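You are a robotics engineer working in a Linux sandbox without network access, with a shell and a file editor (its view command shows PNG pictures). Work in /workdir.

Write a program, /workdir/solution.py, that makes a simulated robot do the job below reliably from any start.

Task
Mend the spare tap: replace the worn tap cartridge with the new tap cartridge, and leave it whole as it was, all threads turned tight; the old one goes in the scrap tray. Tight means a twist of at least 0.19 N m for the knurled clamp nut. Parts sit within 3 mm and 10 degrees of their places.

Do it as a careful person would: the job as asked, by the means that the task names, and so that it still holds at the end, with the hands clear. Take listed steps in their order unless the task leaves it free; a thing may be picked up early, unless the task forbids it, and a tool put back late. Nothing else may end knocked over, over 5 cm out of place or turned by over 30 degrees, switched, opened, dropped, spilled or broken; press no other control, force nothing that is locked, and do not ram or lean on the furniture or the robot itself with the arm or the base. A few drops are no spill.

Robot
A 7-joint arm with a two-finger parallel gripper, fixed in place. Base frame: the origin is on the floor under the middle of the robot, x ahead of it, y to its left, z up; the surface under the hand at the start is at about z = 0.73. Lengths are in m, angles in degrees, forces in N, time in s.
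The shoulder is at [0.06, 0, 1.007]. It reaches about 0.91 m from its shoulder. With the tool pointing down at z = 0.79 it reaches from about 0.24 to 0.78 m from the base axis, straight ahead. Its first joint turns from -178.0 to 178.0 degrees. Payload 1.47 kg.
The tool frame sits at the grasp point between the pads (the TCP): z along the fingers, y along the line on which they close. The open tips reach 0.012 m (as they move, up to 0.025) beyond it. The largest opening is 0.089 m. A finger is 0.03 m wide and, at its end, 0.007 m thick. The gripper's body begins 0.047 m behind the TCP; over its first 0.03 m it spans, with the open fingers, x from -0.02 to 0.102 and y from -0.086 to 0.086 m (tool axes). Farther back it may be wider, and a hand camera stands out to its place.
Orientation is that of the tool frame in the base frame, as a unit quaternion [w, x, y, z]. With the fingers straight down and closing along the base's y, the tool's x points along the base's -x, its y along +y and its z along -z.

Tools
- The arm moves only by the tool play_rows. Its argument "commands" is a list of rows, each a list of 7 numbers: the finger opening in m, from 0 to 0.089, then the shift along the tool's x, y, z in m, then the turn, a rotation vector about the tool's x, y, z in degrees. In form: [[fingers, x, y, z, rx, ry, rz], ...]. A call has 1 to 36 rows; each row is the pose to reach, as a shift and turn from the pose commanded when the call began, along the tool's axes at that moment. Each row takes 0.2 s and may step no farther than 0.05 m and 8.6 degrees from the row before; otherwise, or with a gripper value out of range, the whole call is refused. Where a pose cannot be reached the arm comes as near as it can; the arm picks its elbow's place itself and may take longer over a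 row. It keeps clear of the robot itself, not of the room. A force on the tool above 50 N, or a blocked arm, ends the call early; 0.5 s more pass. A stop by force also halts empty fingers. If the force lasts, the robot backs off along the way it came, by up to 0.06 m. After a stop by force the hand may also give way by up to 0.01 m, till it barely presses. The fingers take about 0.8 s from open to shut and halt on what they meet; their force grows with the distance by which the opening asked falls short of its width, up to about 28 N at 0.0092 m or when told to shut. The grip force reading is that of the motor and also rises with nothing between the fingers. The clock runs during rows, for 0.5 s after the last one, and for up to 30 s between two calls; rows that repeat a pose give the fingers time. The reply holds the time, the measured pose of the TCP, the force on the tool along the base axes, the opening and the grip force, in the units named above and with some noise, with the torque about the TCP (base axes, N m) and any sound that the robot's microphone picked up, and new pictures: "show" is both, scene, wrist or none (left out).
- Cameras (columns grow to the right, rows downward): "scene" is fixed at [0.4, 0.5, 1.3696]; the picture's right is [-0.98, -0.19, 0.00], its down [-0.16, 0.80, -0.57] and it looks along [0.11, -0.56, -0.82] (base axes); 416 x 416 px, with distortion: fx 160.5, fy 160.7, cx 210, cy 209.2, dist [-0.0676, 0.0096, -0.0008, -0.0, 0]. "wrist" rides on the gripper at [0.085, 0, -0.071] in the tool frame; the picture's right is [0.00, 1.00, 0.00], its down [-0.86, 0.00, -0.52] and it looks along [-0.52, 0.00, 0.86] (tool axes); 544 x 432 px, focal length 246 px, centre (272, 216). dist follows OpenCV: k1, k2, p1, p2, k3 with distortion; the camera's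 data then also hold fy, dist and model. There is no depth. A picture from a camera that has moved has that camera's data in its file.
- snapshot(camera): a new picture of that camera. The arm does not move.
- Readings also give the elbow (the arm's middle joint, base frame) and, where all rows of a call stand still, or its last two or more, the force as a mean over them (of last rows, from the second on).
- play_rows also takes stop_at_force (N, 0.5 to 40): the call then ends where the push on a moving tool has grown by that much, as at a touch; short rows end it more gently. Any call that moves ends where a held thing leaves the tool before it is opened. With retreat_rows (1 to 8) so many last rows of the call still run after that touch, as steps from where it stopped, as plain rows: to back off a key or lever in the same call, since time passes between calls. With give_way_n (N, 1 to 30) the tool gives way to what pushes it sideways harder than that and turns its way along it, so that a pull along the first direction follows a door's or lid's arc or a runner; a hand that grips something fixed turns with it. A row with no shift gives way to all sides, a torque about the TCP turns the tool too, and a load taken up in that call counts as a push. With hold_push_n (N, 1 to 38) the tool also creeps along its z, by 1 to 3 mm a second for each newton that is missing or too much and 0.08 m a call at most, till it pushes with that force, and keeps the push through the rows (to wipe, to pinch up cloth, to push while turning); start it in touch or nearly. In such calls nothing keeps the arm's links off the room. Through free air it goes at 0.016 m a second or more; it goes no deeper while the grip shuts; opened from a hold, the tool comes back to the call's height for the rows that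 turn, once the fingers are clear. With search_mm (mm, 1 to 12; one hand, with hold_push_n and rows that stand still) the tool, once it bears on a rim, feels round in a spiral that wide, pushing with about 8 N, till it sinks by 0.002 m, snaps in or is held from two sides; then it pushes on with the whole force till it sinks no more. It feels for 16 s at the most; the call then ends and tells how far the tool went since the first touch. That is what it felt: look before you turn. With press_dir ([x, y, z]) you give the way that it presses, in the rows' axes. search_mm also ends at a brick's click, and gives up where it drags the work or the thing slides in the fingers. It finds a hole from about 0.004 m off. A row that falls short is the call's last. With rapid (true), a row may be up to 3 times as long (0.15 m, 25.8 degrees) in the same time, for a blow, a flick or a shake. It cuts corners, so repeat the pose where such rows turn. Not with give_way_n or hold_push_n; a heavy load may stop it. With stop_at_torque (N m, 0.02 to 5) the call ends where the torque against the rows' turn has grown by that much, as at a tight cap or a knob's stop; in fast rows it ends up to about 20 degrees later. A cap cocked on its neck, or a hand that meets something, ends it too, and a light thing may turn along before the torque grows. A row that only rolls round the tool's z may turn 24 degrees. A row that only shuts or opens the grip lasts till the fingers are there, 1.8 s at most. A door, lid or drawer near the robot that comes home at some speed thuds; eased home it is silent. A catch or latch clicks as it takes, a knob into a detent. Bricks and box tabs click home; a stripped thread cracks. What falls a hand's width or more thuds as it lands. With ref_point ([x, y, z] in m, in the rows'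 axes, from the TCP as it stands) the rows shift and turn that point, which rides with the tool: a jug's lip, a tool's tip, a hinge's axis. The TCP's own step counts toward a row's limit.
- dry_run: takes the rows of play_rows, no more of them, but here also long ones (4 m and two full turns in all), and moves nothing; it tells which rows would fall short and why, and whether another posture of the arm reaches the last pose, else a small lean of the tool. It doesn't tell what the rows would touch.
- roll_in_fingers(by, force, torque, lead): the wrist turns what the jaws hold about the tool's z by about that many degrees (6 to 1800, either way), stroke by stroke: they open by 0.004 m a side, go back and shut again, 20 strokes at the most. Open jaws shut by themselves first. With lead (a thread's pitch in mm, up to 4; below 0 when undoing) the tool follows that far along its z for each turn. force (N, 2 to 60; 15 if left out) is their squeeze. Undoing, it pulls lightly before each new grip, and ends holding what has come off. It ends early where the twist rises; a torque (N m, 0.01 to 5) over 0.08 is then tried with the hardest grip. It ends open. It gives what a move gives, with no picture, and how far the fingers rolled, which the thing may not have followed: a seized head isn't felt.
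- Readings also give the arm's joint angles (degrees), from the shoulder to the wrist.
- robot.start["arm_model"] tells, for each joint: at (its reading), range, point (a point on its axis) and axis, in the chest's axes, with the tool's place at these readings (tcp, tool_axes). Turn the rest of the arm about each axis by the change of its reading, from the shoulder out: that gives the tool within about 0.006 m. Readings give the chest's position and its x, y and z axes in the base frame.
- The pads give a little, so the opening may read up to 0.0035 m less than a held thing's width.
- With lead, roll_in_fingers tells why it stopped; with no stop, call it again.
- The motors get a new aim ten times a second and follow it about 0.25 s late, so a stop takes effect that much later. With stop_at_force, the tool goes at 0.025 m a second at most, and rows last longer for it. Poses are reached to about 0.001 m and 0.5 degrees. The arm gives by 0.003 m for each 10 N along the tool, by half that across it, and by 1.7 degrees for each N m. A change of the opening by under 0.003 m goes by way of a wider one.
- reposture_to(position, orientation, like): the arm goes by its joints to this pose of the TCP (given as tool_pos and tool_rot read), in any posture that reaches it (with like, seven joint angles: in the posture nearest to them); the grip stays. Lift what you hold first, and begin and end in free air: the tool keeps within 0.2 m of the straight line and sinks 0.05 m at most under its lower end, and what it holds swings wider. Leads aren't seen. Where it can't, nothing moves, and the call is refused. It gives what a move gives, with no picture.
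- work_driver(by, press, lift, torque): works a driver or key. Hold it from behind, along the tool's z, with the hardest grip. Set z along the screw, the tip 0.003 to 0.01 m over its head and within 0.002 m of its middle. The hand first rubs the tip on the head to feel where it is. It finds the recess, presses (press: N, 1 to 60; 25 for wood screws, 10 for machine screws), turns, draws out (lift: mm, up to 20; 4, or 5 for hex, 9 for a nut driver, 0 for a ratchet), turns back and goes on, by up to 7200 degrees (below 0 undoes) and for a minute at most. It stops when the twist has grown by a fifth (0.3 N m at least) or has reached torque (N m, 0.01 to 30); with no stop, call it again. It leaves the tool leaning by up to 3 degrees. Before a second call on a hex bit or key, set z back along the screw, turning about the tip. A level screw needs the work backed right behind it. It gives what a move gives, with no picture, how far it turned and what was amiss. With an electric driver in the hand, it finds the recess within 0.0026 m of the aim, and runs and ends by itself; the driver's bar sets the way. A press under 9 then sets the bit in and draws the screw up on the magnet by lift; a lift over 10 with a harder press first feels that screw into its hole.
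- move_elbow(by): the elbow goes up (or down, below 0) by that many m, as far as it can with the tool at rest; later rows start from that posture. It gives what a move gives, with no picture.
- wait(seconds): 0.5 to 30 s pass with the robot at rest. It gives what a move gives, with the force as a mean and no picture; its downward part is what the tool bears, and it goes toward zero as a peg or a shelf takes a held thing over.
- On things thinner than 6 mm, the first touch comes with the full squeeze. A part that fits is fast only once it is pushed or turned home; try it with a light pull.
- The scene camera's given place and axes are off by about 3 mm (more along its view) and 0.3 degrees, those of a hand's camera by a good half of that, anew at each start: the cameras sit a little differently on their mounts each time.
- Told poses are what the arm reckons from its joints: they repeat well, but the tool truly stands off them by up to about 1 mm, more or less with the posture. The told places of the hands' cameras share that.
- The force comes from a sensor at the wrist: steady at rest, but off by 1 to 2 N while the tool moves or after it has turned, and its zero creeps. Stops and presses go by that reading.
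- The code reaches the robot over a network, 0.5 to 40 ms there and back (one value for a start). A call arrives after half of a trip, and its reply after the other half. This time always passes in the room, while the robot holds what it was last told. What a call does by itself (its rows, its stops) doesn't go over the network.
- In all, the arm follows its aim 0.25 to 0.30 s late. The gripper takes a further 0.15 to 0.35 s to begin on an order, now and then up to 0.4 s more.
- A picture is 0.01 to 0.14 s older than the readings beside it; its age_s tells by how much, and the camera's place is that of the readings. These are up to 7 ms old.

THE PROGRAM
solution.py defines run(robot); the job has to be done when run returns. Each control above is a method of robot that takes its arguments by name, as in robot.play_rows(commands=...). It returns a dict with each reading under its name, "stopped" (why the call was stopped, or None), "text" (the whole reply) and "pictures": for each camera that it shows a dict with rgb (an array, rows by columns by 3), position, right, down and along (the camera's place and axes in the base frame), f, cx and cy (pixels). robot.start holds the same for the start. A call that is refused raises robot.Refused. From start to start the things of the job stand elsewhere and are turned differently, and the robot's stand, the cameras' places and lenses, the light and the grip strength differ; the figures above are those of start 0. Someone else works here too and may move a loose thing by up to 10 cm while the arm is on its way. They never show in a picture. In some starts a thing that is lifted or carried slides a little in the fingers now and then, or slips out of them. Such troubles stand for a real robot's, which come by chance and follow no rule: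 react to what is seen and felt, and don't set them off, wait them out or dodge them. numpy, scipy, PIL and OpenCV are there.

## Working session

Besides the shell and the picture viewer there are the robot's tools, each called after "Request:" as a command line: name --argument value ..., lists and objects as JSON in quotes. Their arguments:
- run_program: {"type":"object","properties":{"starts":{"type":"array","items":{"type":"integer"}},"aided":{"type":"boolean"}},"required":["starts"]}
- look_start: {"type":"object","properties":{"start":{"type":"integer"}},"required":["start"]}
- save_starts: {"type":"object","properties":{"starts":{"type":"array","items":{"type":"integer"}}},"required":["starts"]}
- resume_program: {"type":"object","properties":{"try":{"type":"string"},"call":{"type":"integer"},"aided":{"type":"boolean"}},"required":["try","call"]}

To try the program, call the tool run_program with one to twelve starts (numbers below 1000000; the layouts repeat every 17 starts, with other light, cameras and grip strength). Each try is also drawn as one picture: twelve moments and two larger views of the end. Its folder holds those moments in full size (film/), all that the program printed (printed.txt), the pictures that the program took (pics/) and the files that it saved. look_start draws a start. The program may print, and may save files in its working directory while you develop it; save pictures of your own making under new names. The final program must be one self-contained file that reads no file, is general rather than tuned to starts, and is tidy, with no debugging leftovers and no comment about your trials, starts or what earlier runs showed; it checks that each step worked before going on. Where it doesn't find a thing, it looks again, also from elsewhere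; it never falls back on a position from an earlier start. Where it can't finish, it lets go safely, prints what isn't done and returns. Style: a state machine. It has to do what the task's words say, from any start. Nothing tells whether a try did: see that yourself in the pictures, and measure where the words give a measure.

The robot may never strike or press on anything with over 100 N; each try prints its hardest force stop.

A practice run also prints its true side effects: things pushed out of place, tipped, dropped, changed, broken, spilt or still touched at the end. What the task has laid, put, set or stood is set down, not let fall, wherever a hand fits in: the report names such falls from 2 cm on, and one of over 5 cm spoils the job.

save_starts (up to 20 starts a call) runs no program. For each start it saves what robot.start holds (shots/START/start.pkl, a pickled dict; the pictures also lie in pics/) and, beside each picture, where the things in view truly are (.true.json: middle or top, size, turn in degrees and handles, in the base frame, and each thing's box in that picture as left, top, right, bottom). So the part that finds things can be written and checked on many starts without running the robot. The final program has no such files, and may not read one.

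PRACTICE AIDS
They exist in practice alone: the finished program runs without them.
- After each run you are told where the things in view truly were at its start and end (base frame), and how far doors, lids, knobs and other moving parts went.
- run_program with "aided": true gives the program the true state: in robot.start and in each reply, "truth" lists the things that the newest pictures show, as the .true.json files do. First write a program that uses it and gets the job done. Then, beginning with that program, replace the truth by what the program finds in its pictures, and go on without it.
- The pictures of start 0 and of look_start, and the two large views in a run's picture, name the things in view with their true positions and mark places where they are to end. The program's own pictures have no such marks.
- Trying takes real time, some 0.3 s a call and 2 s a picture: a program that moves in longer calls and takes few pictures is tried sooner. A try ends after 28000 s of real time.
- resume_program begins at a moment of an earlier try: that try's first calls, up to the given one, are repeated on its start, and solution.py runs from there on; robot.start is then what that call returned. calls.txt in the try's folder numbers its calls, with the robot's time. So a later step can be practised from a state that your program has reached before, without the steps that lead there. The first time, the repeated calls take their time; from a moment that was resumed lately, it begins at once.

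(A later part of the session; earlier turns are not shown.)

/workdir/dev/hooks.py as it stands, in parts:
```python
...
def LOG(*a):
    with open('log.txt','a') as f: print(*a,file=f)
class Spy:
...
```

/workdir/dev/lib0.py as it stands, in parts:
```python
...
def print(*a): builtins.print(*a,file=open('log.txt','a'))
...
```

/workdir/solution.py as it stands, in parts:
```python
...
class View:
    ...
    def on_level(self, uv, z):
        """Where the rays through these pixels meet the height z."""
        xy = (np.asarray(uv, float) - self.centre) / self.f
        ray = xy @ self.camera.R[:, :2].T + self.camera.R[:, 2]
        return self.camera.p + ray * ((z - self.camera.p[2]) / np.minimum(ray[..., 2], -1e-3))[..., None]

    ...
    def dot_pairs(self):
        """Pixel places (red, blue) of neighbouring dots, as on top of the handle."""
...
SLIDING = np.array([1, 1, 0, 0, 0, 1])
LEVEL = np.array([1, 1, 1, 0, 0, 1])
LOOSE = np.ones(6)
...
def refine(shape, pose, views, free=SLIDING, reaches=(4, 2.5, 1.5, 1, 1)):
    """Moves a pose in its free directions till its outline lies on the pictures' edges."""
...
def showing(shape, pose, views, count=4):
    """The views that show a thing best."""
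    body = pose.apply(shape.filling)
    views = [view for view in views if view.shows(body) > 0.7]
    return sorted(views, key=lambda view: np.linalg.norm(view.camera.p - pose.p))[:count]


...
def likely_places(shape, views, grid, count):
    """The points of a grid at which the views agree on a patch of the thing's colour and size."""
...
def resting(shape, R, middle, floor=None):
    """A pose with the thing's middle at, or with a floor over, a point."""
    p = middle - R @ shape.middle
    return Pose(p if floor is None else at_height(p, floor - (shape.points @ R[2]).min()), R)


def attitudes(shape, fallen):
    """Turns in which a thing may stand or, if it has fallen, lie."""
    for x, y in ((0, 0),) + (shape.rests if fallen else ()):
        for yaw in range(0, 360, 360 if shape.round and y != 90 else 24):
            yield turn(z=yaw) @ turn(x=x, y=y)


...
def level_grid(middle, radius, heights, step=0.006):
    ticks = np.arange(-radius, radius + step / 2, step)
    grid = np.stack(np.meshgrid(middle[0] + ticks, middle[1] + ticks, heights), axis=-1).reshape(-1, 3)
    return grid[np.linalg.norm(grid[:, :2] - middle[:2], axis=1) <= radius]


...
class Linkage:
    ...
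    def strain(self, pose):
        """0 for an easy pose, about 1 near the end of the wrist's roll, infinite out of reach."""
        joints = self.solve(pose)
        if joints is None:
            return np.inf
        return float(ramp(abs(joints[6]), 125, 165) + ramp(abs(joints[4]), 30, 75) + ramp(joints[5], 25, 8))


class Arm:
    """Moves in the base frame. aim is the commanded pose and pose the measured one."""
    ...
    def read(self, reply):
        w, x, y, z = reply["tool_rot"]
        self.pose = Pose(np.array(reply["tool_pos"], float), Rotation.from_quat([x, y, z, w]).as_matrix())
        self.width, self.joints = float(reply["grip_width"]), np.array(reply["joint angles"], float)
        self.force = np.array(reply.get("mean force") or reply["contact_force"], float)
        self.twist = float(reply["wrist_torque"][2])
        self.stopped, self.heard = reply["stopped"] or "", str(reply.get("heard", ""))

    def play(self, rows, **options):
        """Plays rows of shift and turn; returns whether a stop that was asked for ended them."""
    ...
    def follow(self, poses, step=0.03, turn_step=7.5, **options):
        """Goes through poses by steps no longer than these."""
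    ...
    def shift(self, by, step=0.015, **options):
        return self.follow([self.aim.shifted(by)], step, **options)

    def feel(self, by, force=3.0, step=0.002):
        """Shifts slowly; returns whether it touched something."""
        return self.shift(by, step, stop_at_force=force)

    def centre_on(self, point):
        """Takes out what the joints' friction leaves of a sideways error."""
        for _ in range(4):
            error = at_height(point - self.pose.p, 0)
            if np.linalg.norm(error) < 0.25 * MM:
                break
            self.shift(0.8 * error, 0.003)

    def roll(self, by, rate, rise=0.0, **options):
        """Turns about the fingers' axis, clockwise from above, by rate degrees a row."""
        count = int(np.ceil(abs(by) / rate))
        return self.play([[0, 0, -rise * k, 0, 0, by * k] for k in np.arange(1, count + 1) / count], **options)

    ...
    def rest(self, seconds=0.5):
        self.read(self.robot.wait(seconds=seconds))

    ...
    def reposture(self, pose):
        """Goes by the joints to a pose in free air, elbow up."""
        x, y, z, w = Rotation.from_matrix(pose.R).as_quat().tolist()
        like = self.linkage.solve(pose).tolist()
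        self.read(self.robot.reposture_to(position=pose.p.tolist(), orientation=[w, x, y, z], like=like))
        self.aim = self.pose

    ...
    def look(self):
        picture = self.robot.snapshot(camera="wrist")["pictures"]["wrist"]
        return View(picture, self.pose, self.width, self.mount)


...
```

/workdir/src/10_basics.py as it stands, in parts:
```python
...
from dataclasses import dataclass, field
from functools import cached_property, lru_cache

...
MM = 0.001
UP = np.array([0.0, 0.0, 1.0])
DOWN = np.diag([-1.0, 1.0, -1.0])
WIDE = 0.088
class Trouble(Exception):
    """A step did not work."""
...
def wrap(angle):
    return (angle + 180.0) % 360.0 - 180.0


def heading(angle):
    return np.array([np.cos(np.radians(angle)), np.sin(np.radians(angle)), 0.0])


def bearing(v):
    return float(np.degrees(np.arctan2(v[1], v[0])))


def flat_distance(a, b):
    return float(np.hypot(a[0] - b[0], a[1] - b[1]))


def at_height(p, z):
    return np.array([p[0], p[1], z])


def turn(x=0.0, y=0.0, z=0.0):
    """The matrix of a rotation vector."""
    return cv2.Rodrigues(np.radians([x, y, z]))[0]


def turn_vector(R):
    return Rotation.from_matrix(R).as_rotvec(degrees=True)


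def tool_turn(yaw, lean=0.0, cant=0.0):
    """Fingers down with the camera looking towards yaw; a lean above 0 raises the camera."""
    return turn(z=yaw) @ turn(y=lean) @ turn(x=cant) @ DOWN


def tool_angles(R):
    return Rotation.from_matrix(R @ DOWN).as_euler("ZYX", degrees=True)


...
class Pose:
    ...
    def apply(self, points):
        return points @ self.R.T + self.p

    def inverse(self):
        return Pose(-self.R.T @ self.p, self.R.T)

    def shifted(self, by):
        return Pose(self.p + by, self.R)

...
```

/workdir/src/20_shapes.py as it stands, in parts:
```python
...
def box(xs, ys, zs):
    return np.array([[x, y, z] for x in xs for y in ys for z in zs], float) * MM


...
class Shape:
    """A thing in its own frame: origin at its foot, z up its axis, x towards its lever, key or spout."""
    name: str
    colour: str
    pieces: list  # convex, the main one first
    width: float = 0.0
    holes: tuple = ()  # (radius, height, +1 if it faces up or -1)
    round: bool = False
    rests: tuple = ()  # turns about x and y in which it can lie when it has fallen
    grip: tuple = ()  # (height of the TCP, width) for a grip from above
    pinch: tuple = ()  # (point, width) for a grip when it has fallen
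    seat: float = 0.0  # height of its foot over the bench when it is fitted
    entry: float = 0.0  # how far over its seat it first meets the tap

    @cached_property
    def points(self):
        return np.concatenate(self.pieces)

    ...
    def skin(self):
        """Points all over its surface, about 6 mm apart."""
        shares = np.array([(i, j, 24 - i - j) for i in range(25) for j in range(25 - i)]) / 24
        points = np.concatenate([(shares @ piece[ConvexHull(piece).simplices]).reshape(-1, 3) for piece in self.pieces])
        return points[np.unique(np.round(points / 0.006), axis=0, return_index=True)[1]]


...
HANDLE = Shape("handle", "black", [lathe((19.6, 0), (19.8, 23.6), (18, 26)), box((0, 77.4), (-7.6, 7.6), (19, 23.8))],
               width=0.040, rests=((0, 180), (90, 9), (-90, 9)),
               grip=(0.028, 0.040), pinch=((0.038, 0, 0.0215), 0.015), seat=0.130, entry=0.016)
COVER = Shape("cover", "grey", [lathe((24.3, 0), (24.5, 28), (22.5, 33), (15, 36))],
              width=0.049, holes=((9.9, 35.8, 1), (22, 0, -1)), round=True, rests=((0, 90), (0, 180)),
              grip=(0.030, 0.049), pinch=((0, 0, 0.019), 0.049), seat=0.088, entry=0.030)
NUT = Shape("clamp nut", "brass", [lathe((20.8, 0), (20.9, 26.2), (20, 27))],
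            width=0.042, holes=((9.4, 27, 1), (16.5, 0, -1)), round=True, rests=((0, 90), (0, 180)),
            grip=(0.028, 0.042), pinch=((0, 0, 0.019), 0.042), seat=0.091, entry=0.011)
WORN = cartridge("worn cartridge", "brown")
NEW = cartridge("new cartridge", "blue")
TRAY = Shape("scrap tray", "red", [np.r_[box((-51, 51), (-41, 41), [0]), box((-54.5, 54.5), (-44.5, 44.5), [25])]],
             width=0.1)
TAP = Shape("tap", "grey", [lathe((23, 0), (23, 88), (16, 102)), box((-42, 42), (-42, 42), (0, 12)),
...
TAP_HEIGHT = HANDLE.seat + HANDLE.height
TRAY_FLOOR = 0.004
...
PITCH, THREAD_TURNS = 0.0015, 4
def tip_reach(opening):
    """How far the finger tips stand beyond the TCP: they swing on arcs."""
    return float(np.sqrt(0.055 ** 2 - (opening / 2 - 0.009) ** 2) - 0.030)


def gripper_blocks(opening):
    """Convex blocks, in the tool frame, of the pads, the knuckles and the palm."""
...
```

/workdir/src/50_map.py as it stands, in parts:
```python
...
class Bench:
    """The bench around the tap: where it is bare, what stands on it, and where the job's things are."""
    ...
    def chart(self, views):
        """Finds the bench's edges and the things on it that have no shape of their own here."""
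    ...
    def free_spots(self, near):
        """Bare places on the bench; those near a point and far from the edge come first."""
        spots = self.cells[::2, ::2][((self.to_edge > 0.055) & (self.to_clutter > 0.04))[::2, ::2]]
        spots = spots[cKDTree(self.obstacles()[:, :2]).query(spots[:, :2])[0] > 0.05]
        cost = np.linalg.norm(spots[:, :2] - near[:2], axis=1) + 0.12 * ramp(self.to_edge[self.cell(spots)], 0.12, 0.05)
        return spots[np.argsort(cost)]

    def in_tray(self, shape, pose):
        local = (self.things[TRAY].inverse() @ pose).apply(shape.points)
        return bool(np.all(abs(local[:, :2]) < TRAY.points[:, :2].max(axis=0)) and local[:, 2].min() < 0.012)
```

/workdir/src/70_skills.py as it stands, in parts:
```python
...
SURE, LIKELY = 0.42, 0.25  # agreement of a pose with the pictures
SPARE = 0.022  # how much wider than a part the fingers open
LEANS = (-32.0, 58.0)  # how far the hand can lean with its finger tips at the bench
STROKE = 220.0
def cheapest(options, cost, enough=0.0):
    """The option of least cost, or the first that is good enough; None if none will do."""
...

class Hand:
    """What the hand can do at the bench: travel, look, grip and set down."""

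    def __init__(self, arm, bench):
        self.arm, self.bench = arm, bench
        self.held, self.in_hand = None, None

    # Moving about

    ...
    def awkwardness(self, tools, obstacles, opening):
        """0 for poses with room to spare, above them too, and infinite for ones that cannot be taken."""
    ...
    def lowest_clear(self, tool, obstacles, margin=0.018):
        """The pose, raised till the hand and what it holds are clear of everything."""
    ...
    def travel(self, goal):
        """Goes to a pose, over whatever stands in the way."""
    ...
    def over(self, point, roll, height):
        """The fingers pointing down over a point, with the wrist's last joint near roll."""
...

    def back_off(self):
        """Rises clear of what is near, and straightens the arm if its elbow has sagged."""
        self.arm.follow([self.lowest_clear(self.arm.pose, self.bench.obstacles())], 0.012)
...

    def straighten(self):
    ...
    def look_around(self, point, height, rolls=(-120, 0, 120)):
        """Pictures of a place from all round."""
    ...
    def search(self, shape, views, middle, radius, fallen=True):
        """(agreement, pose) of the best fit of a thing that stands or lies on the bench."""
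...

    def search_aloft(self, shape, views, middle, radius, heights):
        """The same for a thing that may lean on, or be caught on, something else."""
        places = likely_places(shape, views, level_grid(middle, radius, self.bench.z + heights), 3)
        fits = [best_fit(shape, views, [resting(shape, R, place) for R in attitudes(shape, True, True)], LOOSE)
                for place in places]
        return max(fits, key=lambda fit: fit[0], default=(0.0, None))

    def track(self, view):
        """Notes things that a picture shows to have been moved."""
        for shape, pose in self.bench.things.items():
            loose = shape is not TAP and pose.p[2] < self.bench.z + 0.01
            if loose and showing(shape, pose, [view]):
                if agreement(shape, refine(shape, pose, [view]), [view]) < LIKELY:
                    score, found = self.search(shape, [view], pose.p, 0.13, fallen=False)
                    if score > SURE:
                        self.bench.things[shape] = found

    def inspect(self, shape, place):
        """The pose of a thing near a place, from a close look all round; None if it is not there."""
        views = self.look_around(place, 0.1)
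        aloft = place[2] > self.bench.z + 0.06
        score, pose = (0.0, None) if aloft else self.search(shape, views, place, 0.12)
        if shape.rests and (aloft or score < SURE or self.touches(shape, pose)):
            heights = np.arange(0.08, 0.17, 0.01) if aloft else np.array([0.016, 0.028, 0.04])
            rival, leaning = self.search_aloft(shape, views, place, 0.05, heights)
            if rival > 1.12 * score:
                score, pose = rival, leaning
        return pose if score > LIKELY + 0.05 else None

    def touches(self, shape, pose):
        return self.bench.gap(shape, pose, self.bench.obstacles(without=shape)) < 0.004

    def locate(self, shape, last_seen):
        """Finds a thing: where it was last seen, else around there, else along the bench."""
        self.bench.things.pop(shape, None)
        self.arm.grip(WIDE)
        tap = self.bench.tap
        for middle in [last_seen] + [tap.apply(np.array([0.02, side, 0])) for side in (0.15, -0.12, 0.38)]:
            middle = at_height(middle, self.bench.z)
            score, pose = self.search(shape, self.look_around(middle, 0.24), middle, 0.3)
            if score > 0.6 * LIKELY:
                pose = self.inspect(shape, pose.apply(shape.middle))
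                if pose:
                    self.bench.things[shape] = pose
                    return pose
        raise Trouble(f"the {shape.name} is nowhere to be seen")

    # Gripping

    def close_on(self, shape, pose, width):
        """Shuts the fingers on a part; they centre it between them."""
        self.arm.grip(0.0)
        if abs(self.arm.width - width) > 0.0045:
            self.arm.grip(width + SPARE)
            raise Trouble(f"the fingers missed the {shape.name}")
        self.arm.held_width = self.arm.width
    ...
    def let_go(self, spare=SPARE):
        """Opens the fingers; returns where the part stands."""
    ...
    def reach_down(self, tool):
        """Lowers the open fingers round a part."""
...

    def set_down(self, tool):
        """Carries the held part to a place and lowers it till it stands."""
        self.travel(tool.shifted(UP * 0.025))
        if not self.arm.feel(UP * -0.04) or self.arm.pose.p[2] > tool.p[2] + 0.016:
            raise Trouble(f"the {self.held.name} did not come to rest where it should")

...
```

```bash
cd /workdir && python - <<'EOF'
s=open('src/70_skills.py').read()
a=s.index("    def search_aloft"); b=s.index("    def track")
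s=s[:a]+s[b:]
a=s.index("    def inspect"); b=s.index("    # Gripping")
s=s[:a]+'''    def inspect(self, shape, place):
        """The pose of a thing near a place, from a close look all round; None if it is not there."""
        views = self.look_around(at_height(place, self.bench.z), 0.115)
        score, pose = self.search(shape, views, place, 0.12)
        if shape.rests and (score < SURE or self.bench.gap(shape, pose, self.bench.obstacles(shape)) < 0.004):
            places = likely_places(shape, views, level_grid(place, 0.05, self.bench.z + np.array([0.016, 0.028, 0.04])), 2)
            starts = [resting(shape, R, middle) for middle in places for R in attitudes(shape, True, True)]
            rival, leaning = best_fit(shape, views, starts, LOOSE)
            if rival > 1.12 * score:
                score, pose = rival, leaning
        return pose if score > LIKELY else None

    def look_for(self, shape, middle):
        """Looks for a thing on the bench around a place; returns whether it was found."""
        self.bench.things.pop(shape, None)
        if not self.held:
            self.arm.grip(WIDE)
        score, pose = self.search(shape, self.look_around(at_height(middle, self.bench.z), 0.24), middle, 0.3)
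        pose = self.inspect(shape, pose.apply(shape.middle)) if score > 0.6 * LIKELY else None
        if pose:
            self.bench.things[shape] = pose
        return pose is not None

    def look_along_bench(self, shape):
        if not any(self.look_for(shape, self.bench.tap.apply(np.array([0.02, side, 0]))) for side in (0.15, -0.12, 0.38)):
            raise Trouble(f"the {shape.name} is nowhere to be seen")

'''+s[b:]
a=s.index("    def set_down")
s=s[:a]+'''    def top_grip(self, part, pose, fitting):
        """The easiest grip from above on a standing part, in the part's frame; None if there is no room."""
        if part.round:
            yaws = tool_angles(self.arm.aim.R)[0] - pose.yaw + np.arange(0, 360, 15)
        else:
            yaws = (0, 180, -15, 15, 165, 195) if part is HANDLE else (0, 90, 180, 270)
        obstacles, seat = self.bench.obstacles(part), self.bench.seat(part)

        def cost(grip):
            later = self.arm.linkage.strain(seat @ grip) if fitting and not part.round else 0.0
            return later + self.awkwardness([pose @ grip], obstacles, part.grip[1] + SPARE)

        return cheapest([Pose(UP * part.grip[0], tool_turn(yaw)) for yaw in yaws], cost, 0.05)

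    def pads_at(self, point, R, width):
        """The pose with the ends of the pads on either side of a point, but off the bench."""
        tool = Pose(point - R[:, 2] * (tip_reach(width) - 0.005), R)
        lowest = tool.apply(np.concatenate(gripper_blocks(width)[:2]))[:, 2].min()
        return tool.shifted(UP * max(0.0, self.bench.z + 0.0015 - lowest))

    def pinch(self, part, pose, upend):
        """Grips a part however it lies, so that leaning the hand can stand it up."""
        point, width = pose.apply(np.array(part.pinch[0])), part.pinch[1]
        if on_its_side(part, pose):
            hinges, width = [pose.R[:, 2]], 0.005
        elif part is HANDLE:
            hinges = [pose.R[:, 1]]
        elif 12 < pose.tilt < 168:
            hinges = [np.cross(pose.R[:, 2], UP)]
        else:
            hinges = [heading(angle) for angle in range(0, 180, 15)]
        obstacles = self.bench.obstacles(part)

        def cost(option):
            tool, spare = option
            lean = tool_angles(tool.R)[1]
            regrips = abs(quarters_left(part, tool.inverse() @ pose, lean)[1]) if upend and width > 0.005 else 0
            return (self.awkwardness([tool], obstacles, width + spare) + 0.4 * regrips + abs(lean) / 200
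                    + 0.5 * (spare < SPARE))

        choice = cheapest([(self.pads_at(point, tool_turn(bearing(hinge) + side, lean), width), spare)
                           for hinge in hinges for side in (-90, 90) for lean in (*LEANS, -16, 0, 20, 40)
                           for spare in (SPARE, 0.01)], cost)
        if choice is None:
            raise Trouble(f"there is no room to grip the {part.name}")
        tool, spare = choice
        self.arm.grip(width + spare)
        self.travel(tool.shifted(UP * 0.05))
        self.reach_down(tool)
        self.close_on(part, pose, width)

    def placing(self, spot, R):
        """The pose, turned by R, in which the held part rests on a spot."""
        points = (Pose(np.zeros(3), R) @ self.in_hand).apply(self.held.points)
        return Pose(spot - at_height((points.min(axis=0) + points.max(axis=0)) / 2, points[:, 2].min()), R)

    def best_place(self, spots, slants):
        """(spot, yaw) where the held part can be set down with the hand at each of these (lean, cant)."""
        obstacles, now = self.bench.obstacles(), tool_angles(self.arm.aim.R)[0]
        yaws = now + np.array(sorted(range(-160, 181, 20), key=abs))

        def cost(option):
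            rank, spot, yaw = option
            tools = [self.placing(spot, tool_turn(yaw, *slant)) for slant in slants]
            return self.awkwardness(tools, obstacles, self.arm.width + SPARE) + rank / 400

        choice = cheapest([(rank, spot, yaw) for rank, spot in enumerate(spots[:120]) for yaw in yaws], cost, 0.15)
        if choice is None:
            raise Trouble(f"there is no room to put the {self.held.name} down")
        return choice[1:]

    def set_down(self, spot, R):
        """Carries the held part to a spot and lowers it till it rests."""
        tool = self.placing(spot, R)
        self.travel(tool.shifted(UP * 0.025))
        if not self.arm.feel(UP * -0.04) or self.arm.pose.p[2] > tool.p[2] + 0.016:
            raise Trouble(f"the {self.held.name} did not come to rest where it should")

    def upend(self):
        """Stands the pinched part on its foot, a quarter turn at a time, never quite letting it free."""
        part, width = self.held, self.held.pinch[1]
        lean, left = quarters_left(part, self.in_hand, tool_angles(self.arm.pose.R)[1])
        slants = [(angle, 0) for angle in ((*LEANS, 0) if left else (lean,))]
        spot, yaw = self.best_place(self.bench.free_spots(self.arm.pose.p), slants)
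        self.set_down(spot, tool_turn(yaw, lean))
        while left:
            pose = self.let_go(0.008)
            point = pose.apply(np.array(part.pinch[0]))
            first, last = LEANS if left > 0 else LEANS[::-1]
            swing = [self.pads_at(point, tool_turn(yaw, angle), width) for angle in np.linspace(lean, first, 19)]
            if self.arm.follow([tool.shifted(UP * 0.002) for tool in swing], stop_at_force=12):
                raise Trouble("the hand met something while it leaned over")
            self.close_on(part, pose, width)
            lean, left = last, left - np.sign(left)
            self.set_down(spot, tool_turn(yaw, lean))
        self.let_go()

    def tip_over(self):
        """Sets a handle that was pinched on its side down well past its balance, so that it settles upright."""
        cant = max((-58, 58), key=lambda angle: (tool_turn(0, 0, angle) @ self.in_hand.R)[2, 2])
        lean = min(range(-30, 60, 5), key=lambda angle: abs((tool_turn(0, angle, cant) @ self.in_hand.R)[2, 0]))
        spot, yaw = self.best_place(self.bench.free_spots(self.arm.pose.p), [(lean, cant)])
        self.set_down(spot, tool_turn(yaw, lean, cant))
        self.let_go(0.016)
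        self.arm.shift(-0.04 * self.arm.aim.R[:, 2], 0.003)

    def top_on_tap(self, part, leeway=0.012):
        """Feels how far over its seated height a part's top is; None if it is not on the tap."""
        opening = 0.022 if part.holes else 0.0
        top = self.bench.seat(part).p + UP * (part.height + tip_reach(opening))
        if self.arm.pose.p[2] < top[2] + leeway:
            self.arm.shift(UP * (top[2] + leeway - self.arm.aim.p[2]))
        self.arm.grip(opening)
        if not self.arm.feel(top + UP * leeway - self.arm.aim.p, 2.5, 0.004):
            if not self.arm.feel(UP * -(leeway + 0.02), 2.5, 0.001):
                return None
        excess = self.arm.pose.p[2] - top[2]
        self.arm.shift(UP * 0.012)
        return excess
'''
s=s.replace('''class Hand:''','''def on_its_side(part, pose):
    return part is HANDLE and abs(pose.R[2, 1]) > 0.7


def quarters_left(part, in_hand, lean):
    """The lean at which a pinched part rests nearest to upright, and the quarter turns then left."""
    axis = DOWN @ in_hand.R[:, 2]
    upright, middle = -np.degrees(np.arctan2(axis[0], axis[2])), np.mean(LEANS)
    if part is HANDLE:  # its lever has to pass over the top
        sense = np.sign((tool_turn(0, upright - 90) @ in_hand.R)[2, 0])
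        upright = lean + sense * (135 + wrap(sense * (upright - lean) - 135))
    else:
        upright = middle + wrap(upright - middle)
    left = min((k for k in range(-4, 5) if abs(upright - 90 * k - middle) < 49), key=abs)
    return upright - 90 * left, left


class Hand:''')
open('src/70_skills.py','w').write(s)
s=open('src/20_shapes.py').read()
s=s.replace("    round: bool = False\n","    round: bool = False\n    hollow: bool = False\n").replace("width=0.1)","width=0.1, hollow=True)")
s=s.replace('''        points = np.concatenate([(shares @ piece[ConvexHull(piece).simplices]).reshape(-1, 3) for piece in self.pieces])
''','''        hulls = [ConvexHull(piece) for piece in self.pieces]
        walls = [hull.points[hull.simplices[abs(hull.equations[:, 2]) * self.hollow < 0.9]] for hull in hulls]
        points = (shares @ np.concatenate(walls)).reshape(-1, 3)
''')
open('src/20_shapes.py','w').write(s)
s=open('src/10_basics.py').read()
s=s.replace("from functools","from enum import Enum, auto\nfrom functools")
open('src/10_basics.py','w').write(s)
EOF
cat > src/80_job.py <<'EOF'


# ---------------------------------------------------------------- the job

class State(Enum):
    FIND_TAP = auto()
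    MEASURE_TAP = auto()
    MAP_BENCH = auto()
    GRIP_ON_TAP = auto()
    UNSCREW = auto()
    PULL_OFF = auto()
    PUT_ASIDE = auto()
    SCRAP = auto()
    FIND_KEY = auto()
    PICK_UP = auto()
    SEAT = auto()
    TIGHTEN = auto()
    CHECK_SEAT = auto()
    DECIDE = auto()
    RECOVER = auto()
    LOCATE = auto()
    STAND_UP = auto()
    WITHDRAW = auto()
    GIVE_UP = auto()
    END = auto()


class Job:
    """The state machine. Each state is the method of its name and returns the next state."""
    BENCH_GUESS = 0.73
    TRIES = 8

    def __init__(self, robot):
        self.arm = Arm(robot)
        self.bench = self.hand = None
        self.steps = ([("take off", part) for part in (HANDLE, COVER, NUT)] + [("scrap", WORN)]
                      + [("fit", part) for part in (NEW, NUT, COVER, HANDLE)])
        self.mapped = self.key_known = False
        self.last_seen = self.failed_in = None
        self.troubles = 0

    def run(self):
        state = State.FIND_TAP
        while state is not State.END:
            try:
                state = getattr(self, state.name.lower())()
            except (Trouble, self.arm.robot.Refused) as trouble:
                print(f"{state.name}: {trouble}")
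                state = self.after_trouble(state, trouble)

    def after_trouble(self, state, trouble):
        if isinstance(trouble, Slipped):
            self.hand.held = self.arm.held_width = None
            self.last_seen = self.arm.pose.p
        self.failed_in = state
        self.troubles += 1
        if state is State.GIVE_UP:
            return State.END
        return State.RECOVER if self.troubles <= self.TRIES else State.GIVE_UP

    @property
    def task(self):
        return self.steps[0][0]

    @property
    def part(self):
        return self.steps[0][1]

    def step_done(self):
        self.steps.pop(0)
        self.troubles = 0
        return State.DECIDE

    def place_tap(self, handle):
        self.bench = Bench(handle.shifted(-UP * HANDLE.seat))
        self.hand = Hand(self.arm, self.bench)

    # Finding things

    def find_tap(self):
        arm, top = self.arm, self.BENCH_GUESS + TAP_HEIGHT
        arm.shift(UP * max(0.0, top + 0.2 - arm.aim.p[2]), 0.03)
        arm.grip(WIDE)
        for radius, azimuths in ((0.4, range(-10, 91, 20)), (0.5, range(110, -91, -20))):
            views = []
            for azimuth in azimuths:
                pose = Pose(at_height(arm.linkage.shoulder + radius * heading(azimuth), top + 0.22), tool_turn(azimuth - 35))
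                if views:
                    arm.follow([pose])
                else:
                    arm.reposture(pose)
                views.append(arm.look())
            dots = [view.on_level(pair, top) for view in views for pair in view.dot_pairs()]
            starts = [Pose((red + blue) / 2 - UP * HANDLE.height, turn(z=bearing(red - blue) + 90)) for red, blue in dots]
            grid = level_grid(arm.linkage.shoulder, 0.75, [top - HANDLE.height / 2], 0.008)
            starts += [resting(HANDLE, R, place) for place in likely_places(HANDLE, views, grid, 2) for R in attitudes(HANDLE)]
            score, handle = best_fit(HANDLE, views, [pose for pose in starts if len(showing(HANDLE, pose, views)) > 1], LEVEL)
            if score > SURE:
                self.place_tap(handle)
                return State.MEASURE_TAP
        raise Trouble("the tap is not seen")

    def measure_tap(self):
        """Fixes the tap's axis and heading by sight, and its height by touch."""
        self.arm.reposture(self.hand.over(at_height(self.arm.pose.p, self.bench.z), 0, 0.36))
        views = self.hand.look_around(self.bench.tap.p, TAP_HEIGHT + 0.09)
        score, handle = best_fit(HANDLE, views, [self.bench.seat(HANDLE)], LEVEL)
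        if score < LIKELY:
            raise Trouble("the handle is not where it seemed to be")
        self.place_tap(handle)
        self.hand.travel(Pose(handle.p + UP * 0.075, self.arm.aim.R))
        excess = self.hand.top_on_tap(HANDLE)
        if excess is None:
            raise Trouble("the handle is not felt where it was seen")
        self.arm.grip(WIDE)
        views += self.hand.look_around(self.bench.tap.p, TAP_HEIGHT + 0.035)
        self.arm.mount, handle = calibrate(views, handle.shifted(UP * excess))
        self.place_tap(handle)
        return State.MAP_BENCH

    def map_bench(self):
        tap, linkage, views = self.bench.tap, self.arm.linkage, []
        for side in np.linspace(-0.17, 0.42, 10):
            point = tap.apply(np.array([0.07, side, 0.31]))
            azimuth, radius = linkage.azimuth(point), np.clip(flat_distance(point, linkage.shoulder), 0.33, 0.6)
            yaw = azimuth + min(wrap(tap.yaw + 170 - azimuth), -30)
            self.hand.travel(Pose(at_height(linkage.shoulder + radius * heading(azimuth), point[2]), tool_turn(yaw, 10)))
            views.append(self.arm.look())
        for shape in (NEW, TRAY):
            score, pose = self.hand.search(shape, views, tap.p, 0.6, fallen=False)
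            if score > LIKELY:
                self.bench.things[shape] = pose
        self.bench.chart(views)
        for shape in (NEW, TRAY):
            if shape not in self.bench.things:
                self.hand.look_along_bench(shape)
        self.hand.straighten()
        self.mapped = True
        return State.DECIDE

    def decide(self):
        """Chooses what to do for the current step from where its part is."""
        if not self.steps:
            return State.WITHDRAW
        part, pose = self.part, self.bench.things.get(self.part)
        if pose is None:
            return State.LOCATE
        self.last_seen = pose.p
        if pose.p[2] > self.bench.z + 0.07:
            return State.GRIP_ON_TAP
        if self.task == "scrap" and self.bench.in_tray(part, pose):
            return self.step_done()
        if pose.tilt > 1 or abs(pose.p[2] - self.bench.z) > 0.002:
            return State.STAND_UP
        if self.task == "take off" and not self.bench.in_tray(part, pose):
            return self.step_done()
        return State.FIND_KEY if part is NEW and not self.key_known else State.PICK_UP

    # Taking the tap apart

    def grip_on_tap(self):
        part, pose = self.part, self.bench.things[self.part]
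        if part.round:
            tool = self.hand.over(pose.p, STROKE / 2 if part is NUT else 0, part.grip[0])
        else:
            grips = [pose @ Pose(UP * part.grip[0], tool_turn(yaw)) for yaw in (0, 180)]
            tool = min(grips, key=self.arm.linkage.strain)
        self.arm.grip(part.grip[1] + SPARE + (0.02 if self.troubles else 0))
        self.hand.travel(tool.shifted(UP * 0.04))
        self.hand.reach_down(tool)
        self.hand.close_on(part, pose, part.grip[1])
        return State.UNSCREW if part is NUT else State.PULL_OFF

    def regrip(self, roll):
        """Lets go of the nut, rolls the wrist to this angle and grips it again."""
        pose = self.hand.let_go(0.011)
        self.arm.roll(roll - self.arm.joints[6], 20)
        self.hand.close_on(NUT, pose, NUT.grip[1])

    def unscrew(self):
        for _ in range(2 * THREAD_TURNS * 360 // int(STROKE)):
            self.arm.roll(-STROKE, 8, PITCH * STROKE / 360, stop_at_torque=1.5)
            height = self.arm.pose.p[2]
            if not self.arm.feel(UP * 0.005, 3, 0.0007):
                return State.PULL_OFF
            self.arm.shift(UP * (height - self.arm.aim.p[2]))
            self.regrip(STROKE / 2)
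        raise Trouble("the clamp nut does not come off its thread")

    def pull_off(self):
        if self.arm.feel(UP * (self.part.entry + 0.004), 18):
            raise Trouble(f"the {self.part.name} does not come off")
        self.hand.back_off()
        return State.SCRAP if self.task == "scrap" else State.PUT_ASIDE

    def confirm_resting(self, pose, floor):
        """Rises from a part that was just set down and sees that it has stayed there."""
        part, self.key_known, self.last_seen = self.part, False, pose.p
        self.arm.shift(UP * 0.045)
        R = turn(z=pose.yaw) if pose.tilt < 45 else pose.R
        score, seen = best_fit(part, [self.arm.look()], [resting(part, R, pose.apply(part.middle), floor)], SLIDING)
        if score < LIKELY or flat_distance(seen.p, pose.p) > 0.005:
            return State.LOCATE
        self.bench.things[part] = seen
        return State.DECIDE

    def put_aside(self):
        self.hand.track(self.arm.look())
        spot, yaw = self.hand.best_place(self.bench.free_spots(self.bench.tap.p), [(0, 0)])
        self.hand.set_down(spot, tool_turn(yaw))
        return self.confirm_resting(self.hand.let_go(), self.bench.z)

    def scrap(self):
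        hand, things = self.hand, self.bench.things
        lean = tool_angles(self.arm.aim.R)[1]
        hand.track(self.arm.look())
        tray = things[TRAY]
        spots = tray.apply(box((0, -12, 12), (0, -6, 6), [TRAY_FLOOR / MM]))
        spot, yaw = hand.best_place(spots, [(lean, 0)])
        hand.travel(hand.placing(spot, tool_turn(yaw, lean)).shifted(UP * 0.06))
        score, seen = hand.search(TRAY, [self.arm.look()], tray.p, 0.15, fallen=False)
        if score < LIKELY:
            hand.look_along_bench(TRAY)
            return State.SCRAP
        things[TRAY] = seen
        if flat_distance(seen.p, tray.p) > 0.006:
            return State.SCRAP
        hand.set_down(spot, tool_turn(yaw, lean))
        return self.confirm_resting(hand.let_go(), self.bench.z + TRAY_FLOOR)

    # Putting it together

    def find_key(self):
        pose = self.bench.things[NEW]
        self.arm.grip(0.06)
        views = self.hand.look_around(pose.p, 0.115)
        score, pose = best_fit(NEW, views, [pose], SLIDING)
        if score < LIKELY:
            return State.LOCATE
        yaw = key_direction(pose, views)
        if yaw is None:
            yaw = key_direction(pose, self.hand.look_around(pose.p, 0.115, (-150, -60, 60)))
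        if yaw is None:
            return State.STAND_UP
        self.bench.things[NEW], self.key_known = Pose(pose.p, turn(z=yaw)), True
        return State.PICK_UP

    def pick_up(self):
        part, pose, hand = self.part, self.bench.things[self.part], self.hand
        grip = hand.top_grip(part, pose, self.task == "fit")
        if grip is None:
            return State.STAND_UP
        self.arm.grip(part.grip[1] + SPARE)
        hand.travel((pose @ grip).shifted(UP * 0.045))
        views = [self.arm.look()]
        free = SLIDING * ([1] * 5 + [part is HANDLE])
        score, seen = best_fit(part, views, [pose], free)
        if score < LIKELY or flat_distance(seen.p, pose.p) > 0.005:
            return State.LOCATE
        self.arm.follow([(seen @ grip).shifted(UP * 0.04)])
        hand.reach_down(seen @ grip)
        views.append(self.arm.look())
        hand.close_on(part, refine(part, seen, views, free), part.grip[1])
        hand.in_hand.p[1] = 0.0
        return {"fit": State.SEAT, "scrap": State.SCRAP, "take off": State.PUT_ASIDE}[self.task]

    def seat(self):
        part, arm, hand = self.part, self.arm, self.hand
        seat = self.bench.seat(part).shifted(UP * PITCH * THREAD_TURNS * (part is NUT))
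        if part.round:
            R = hand.over(seat.p, -STROKE / 2 if part is NUT else 0, 0).R
        else:
            R = tool_turn(tool_angles(seat.R @ hand.in_hand.R.T)[0])
        tool = Pose(seat.p - R @ hand.in_hand.p, R)

        def excess():
            return arm.pose.p[2] - tool.p[2]

        hand.travel(hand.lowest_clear(tool, self.bench.obstacles()))
        if not arm.feel(UP * (part.entry + 0.006 - excess()), 3, 0.004):
            arm.centre_on(tool.p)
            arm.feel(UP * -(excess() + 0.004), 4)
        if excess() > 0.003:
            arm.play(np.zeros((5, 6)), hold_push_n=6, search_mm=4)
        for twist in (10, -20, 35, -50):
            if part is NEW and excess() > 0.011:
                arm.roll(twist, 1.5, hold_push_n=4, stop_at_torque=0.1)
        if excess() > 0.011:
            raise Trouble(f"the {part.name} does not go home")
        if part is NUT:
            return State.TIGHTEN
        arm.feel(UP * -0.008, 9, 0.001)
        hand.let_go()
        return State.CHECK_SEAT

    def tighten(self):
        """Runs the nut down stroke by stroke, slowly near the end, till it resists."""
        arm, turned = self.arm, 0.0
        while turned < (THREAD_TURNS + 2) * 360:
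            yaw = arm.pose.yaw
            if turned == 0:
                resists = arm.roll(STROKE, 8, hold_push_n=5, stop_at_torque=0.15)
            elif turned < THREAD_TURNS * 360 - STROKE - 60:
                resists = arm.roll(STROKE, 8, -PITCH * STROKE / 360, stop_at_torque=0.12)
            else:
                resists = any(arm.roll(STROKE / 2, 3.1, -PITCH * STROKE / 720, stop_at_torque=0.1) for _ in range(2))
            turned += (yaw - arm.pose.yaw + 10) % 360 - 9
            self.regrip(-STROKE / 2)
            if resists and self.nip_up():
                self.hand.let_go()
                return State.CHECK_SEAT
            if resists:
                turned += 60
                self.regrip(-STROKE / 2)
        raise Trouble("the clamp nut does not take its thread")

    def nip_up(self):
        """Turns by small steps; returns whether the twist has passed what tight means, with a good margin."""
        self.arm.rest()
        zero = self.arm.twist
        for _ in range(40):
            self.arm.roll(2.5 if self.arm.twist - zero < 0.2 else 1.0, 1.0)
            if self.arm.twist - zero > 1.75 * TIGHT:
                return True
        return False

    def check_seat(self):
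        part = self.part
        excess = self.hand.top_on_tap(part)
        if excess is None or excess < -0.003:
            return State.LOCATE
        seat = self.bench.things[part] = self.bench.seat(part).shifted(UP * excess)
        if excess > 0.0018:
            raise Trouble(f"the {part.name} stands {excess / MM:.1f} mm proud")
        if part is HANDLE:
            self.arm.grip(WIDE)
            score, seen = best_fit(part, [self.arm.look()], [seat], SLIDING)
            if score > LIKELY and abs(wrap(seen.yaw - seat.yaw)) > 6:
                raise Trouble("the handle sits askew")
        return self.step_done()

    def withdraw(self):
        self.hand.back_off()
        self.hand.straighten()
        print("The tap is mended and the worn cartridge is in the scrap tray.")
        return State.END

    # When something has gone wrong

    def recover(self):
        self.arm.rest(2.0)
        if not self.mapped:
            return State.FIND_TAP
        if self.hand.held and self.failed_in in (State.UNSCREW, State.PULL_OFF, State.TIGHTEN):
            self.hand.let_go()
        self.hand.back_off()
        if self.hand.held:
            return State.STAND_UP
        return State.LOCATE if self.steps else State.WITHDRAW

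    def locate(self):
        """Finds a part that is not where it was: on the bench nearby, back on the tap, or farther off."""
        part, hand, self.key_known = self.part, self.hand, False
        if not hand.look_for(part, self.last_seen):
            hand.travel(hand.over(self.bench.tap.p, 0, TAP_HEIGHT + 0.07))
            excess = hand.top_on_tap(part, 0.035)
            if excess is not None and excess > -0.003:
                self.bench.things[part] = self.bench.seat(part).shifted(UP * excess)
            else:
                hand.back_off()
                hand.look_along_bench(part)
        return State.DECIDE

    def stand_up(self):
        """Takes a part that has fallen over, or stands awkwardly, and stands it on a free spot."""
        part, hand = self.part, self.hand
        if not hand.held:
            hand.pinch(part, self.bench.things[part], upend=part is not WORN)
            if part is WORN:
                return State.SCRAP
        if on_its_side(part, self.arm.pose @ hand.in_hand):
            hand.tip_over()
        else:
            hand.upend()
        return self.confirm_resting(self.bench.things[part], self.bench.z)

    def give_up(self):
        print("Not done: " + "; ".join(f"{task} the {part.name}" for task, part in self.steps))
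        if self.hand and self.hand.held:
            self.arm.feel(UP * (self.bench.z - self.arm.pose.p[2]), 3, 0.004)
            self.hand.let_go()
        self.arm.shift(UP * max(0.0, self.BENCH_GUESS + TAP_HEIGHT + 0.09 - self.arm.pose.p[2]))
        return State.END


def run(robot):
    Job(robot).run()
EOF
sed -i 's/^PITCH, THREAD_TURNS = .*/&\nTIGHT = 0.19  # N m/' src/20_shapes.py
cat >> dev/hooks.py <<'EOF'
TN={'handle':'tap handle','cover':'tap cover','clamp nut':'knurled clamp nut','worn cartridge':'worn tap cartridge','new cartridge':'tap cartridge','scrap tray':'scrap tray'}
def _centre(S,P):
    c=(S.points.max(0)+S.points.min(0))/2
    return P.apply(c+([0.0017,0,0] if 'cartridge' in S.name and P.tilt<5 else 0))
def _desc(S,P):
    if P is None: return 'None'
    t=SPY.truth.get(TN.get(S.name)); c=_centre(S,P)
    o='%s %.1f %.1f %.1f yaw %.0f tilt %.0f'%(S.name,*c*1e3,P.yaw,P.tilt)
    if t: o+=' | err %.1f %.1f %.1f yaw %.0f truetilt %.0f'%(*(c-t['centre'])*1e3,wrap(P.yaw-t['yaw']+90),t['tilt'])
    return o
_bf=best_fit
def best_fit(S,views,starts,free):
    t=_tm.process_time(); r=_bf(S,views,starts,free); LOG('      fit %.2f'%r[0],_desc(S,r[1]),'free',int(sum(free)),'%.1fs'%(_tm.process_time()-t)); return r
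_cal=calibrate
def calibrate(v,h):
    m,p=_cal(v,h); LOG('      mount',m.p*1e3,turn_vector(m.R),_desc(HANDLE,p)); return m,p
_kd=key_direction
def key_direction(P,v):
    y=_kd(P,v); LOG('      key',y if y is None else _desc(NEW,Pose(P.p,turn(z=y)))); return y
def _wrap_state(name):
    f=getattr(Job,name)
    def g(self):
        LOG('==',name.upper(),self.steps[0][1].name if self.steps else '','call',SPY.n,'cpu %.0f'%_tm.process_time()); SPY.state=name
        if self.bench is not None: _pk.dump(dict(state=name,n=SPY.n,steps=len(self.steps),mount=self.arm.mount.__dict__,tap=self.bench.tap.__dict__,things={k.name:v.__dict__ for k,v in self.bench.things.items()},clutter=self.bench.clutter,to_edge=self.bench.to_edge,to_clutter=self.bench.to_clutter),open('bench.pkl','wb'))
        try: return f(self)
        except Exception as e: LOG('!!',type(e).__name__,e); raise
    g.__code__=g.__code__.replace(co_name='run'); setattr(Job,name,g)
for _s in State:
    if _s is not State.END: _wrap_state(_s.name.lower())
def run(robot):
    global SPY,JOB
    SPY=Spy(robot); JOB=Job(SPY); SPY.arm=JOB.arm; JOB.run()
EOF
cat > dev/build <<'EOF'
#!/bin/bash
cd /workdir; cat src/*.py "$@" > solution.py; python -c "import solution"
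EOF
chmod +x dev/build; dev/build dev/hooks.py; wc solution.py
```

```text
 1581  8312 74690 solution.py
```

Request:
run_program --starts '[2,6,10]' --aided true

```text
start 2: the program did not end by itself; ended at 43197 s after 21469 calls; force stops 0; side effects: none; picture: runs/014_start2/film.png
truly, at the start (base frame, m): tap cartridge middle [0.462, -0.048, 0.764], turned 115.0 degrees; tap cover middle [0.661, 0.046, 0.836], turned -135.0 degrees; tap handle middle [0.641, 0.067, 0.873], turned -135.0 degrees; scrap top [0.477, -0.22, 0.734], turned -142.0 degrees
truly, at the end (base frame, m): tap cartridge middle [0.457, -0.088, 0.764], turned 120.0 degrees; knurled clamp nut middle [0.527, -0.073, 0.743], turned -155.0 degrees; tap cover middle [0.585, -0.017, 0.748], turned 105.0 degrees; tap handle middle [0.728, 0.124, 0.743], turned 5.0 degrees; worn tap cartridge middle [0.475, -0.218, 0.768], turned -135.0 degrees; scrap top [0.477, -0.22, 0.734], turned -142.0 degrees; scrap tray middle [0.477, -0.22, 0.742], turned -142.0 degrees; pump barrel middle [0.347, -0.184, 0.792], turned -45.0 degrees; drying block middle [0.3, -0.23, 0.752], turned 45.0 degrees; pump head middle [0.349, -0.315, 0.741], turned -45.0 degrees; pump piston middle [0.251, -0.279, 0.759], turned -45.0 degrees; tap leaflet middle [0.78, -0.073, 0.863], turned -137.0 degrees; dispenser jar middle [0.198, -0.368, 0.782], turned -135.0 degrees

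start 6: the program ran to its end; ended at 663 s after 313 calls; force stops 0; side effects: none; picture: runs/014_start6/film.png
truly, at the start (base frame, m): tap cartridge middle [0.6, 0.276, 0.764], turned -71.0 degrees; tap cover middle [0.585, 0.4, 0.836], turned -90.0 degrees; tap handle middle [0.556, 0.4, 0.873], turned -90.0 degrees; scrap top [0.653, 0.115, 0.734], turned -119.0 degrees; pump barrel middle [0.525, 0.015, 0.792], turned 0.0 degrees
truly, at the end (base frame, m): tap cover middle [0.585, 0.4, 0.836], turned -61.0 degrees; tap handle middle [0.556, 0.4, 0.873], turned -91.0 degrees; worn tap cartridge middle [0.648, 0.116, 0.768], turned -90.0 degrees; scrap top [0.653, 0.115, 0.734], turned -119.0 degrees; pump barrel middle [0.525, 0.015, 0.792], turned 0.0 degrees; scrap tray middle [0.653, 0.115, 0.742], turned -119.0 degrees; drying block middle [0.525, -0.051, 0.752], turned 90.0 degrees
The tap is mended and the worn cartridge is in the scrap tray.

start 10: the program ran to its end; ended at 1662 s after 700 calls; force stops 0; side effects: none; picture: runs/014_start10/film.png
truly, at the start (base frame, m): tap cartridge middle [0.502, 0.171, 0.764], turned -168.0 degrees; tap cover middle [0.485, 0.3, 0.836], turned -90.0 degrees; tap handle middle [0.456, 0.3, 0.873], turned -90.0 degrees; scrap top [0.629, -0.012, 0.734], turned -107.0 degrees; pump barrel middle [0.425, -0.085, 0.792], turned 0.0 degrees; valve ball middle [0.425, -0.136, 0.761], turned 0.0 degrees; drying block middle [0.425, -0.151, 0.752], turned 90.0 degrees; pump spring middle [0.425, -0.176, 0.749], turned 0.0 degrees; pump piston middle [0.425, -0.22, 0.759], turned 0.0 degrees; pump head middle [0.52, -0.176, 0.741], turned 0.0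 degrees; scrap tray middle [0.629, -0.012, 0.742], turned -107.0 degrees; dispenser jar middle [0.45, -0.32, 0.782], turned -90.0 degrees
truly, at the end (base frame, m): tap cover middle [0.485, 0.3, 0.837], turned -87.0 degrees; tap handle middle [0.497, 0.421, 0.743], turned 30.0 degrees; worn tap cartridge middle [0.628, -0.014, 0.768], turned -90.0 degrees; scrap top [0.629, -0.012, 0.734], turned -107.0 degrees; tap leaflet middle [0.65, 0.356, 0.794], turned -90.0 degrees
UNSCREW: the clamp nut does not come off its thread
STAND_UP: the fingers met something on the way down
SEAT: the new cartridge does not go home
PICK_UP: the arm did not get there: out of reach
PICK_UP: the fingers met something on the way down
PICK_UP: the arm did not get there: stopped in row 3: the arm was blocked (hand on something outside); the commanded pose is now the measured one
STAND_UP: the fingers met something on the way down
PICK_UP: the fingers met something on the way down
STAND_UP: the fingers met something on the way down
PICK_UP: the fingers met something on the way down
PICK_UP: the arm did not get there: stopped in row 3: the arm was blocked (hand on something outside); the commanded pose is now the measured one
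PICK_UP: the fingers met something on the way down
PICK_UP: the arm did not get there: stopped in row 3: the arm was blocked (hand on something outside); the commanded pose is now the measured one
Not done: fit the handle
```

```bash
cd /workdir; df -h . | tail -1; du -sh runs/014_* ; ls runs/014_start2 | wc -l; ls runs; wc -l src/*.py
```

```text
/dev/vda        252G  6.4G   75G   8% /
136M	runs/014_start10
4.4G	runs/014_start2
52M	runs/014_start6
4562
002_start1
003_start1
004_start1
005_start1
006_start1
007_start1
008_start1
009_start4
010_start4
011_start0
011_start10
011_start13
011_start15
011_start2
011_start5
011_start6
011_start7
012_start15
012_start6
013_start12
013_start14
013_start2
013_start3
013_start5
013_start9
014_start10
014_start2
014_start6
  101 src/10_basics.py
  125 src/20_shapes.py
   91 src/30_view.py
  223 src/40_fit.py
  107 src/50_map.py
  162 src/60_arm.py
  314 src/70_skills.py
  397 src/80_job.py
 1520 total
```

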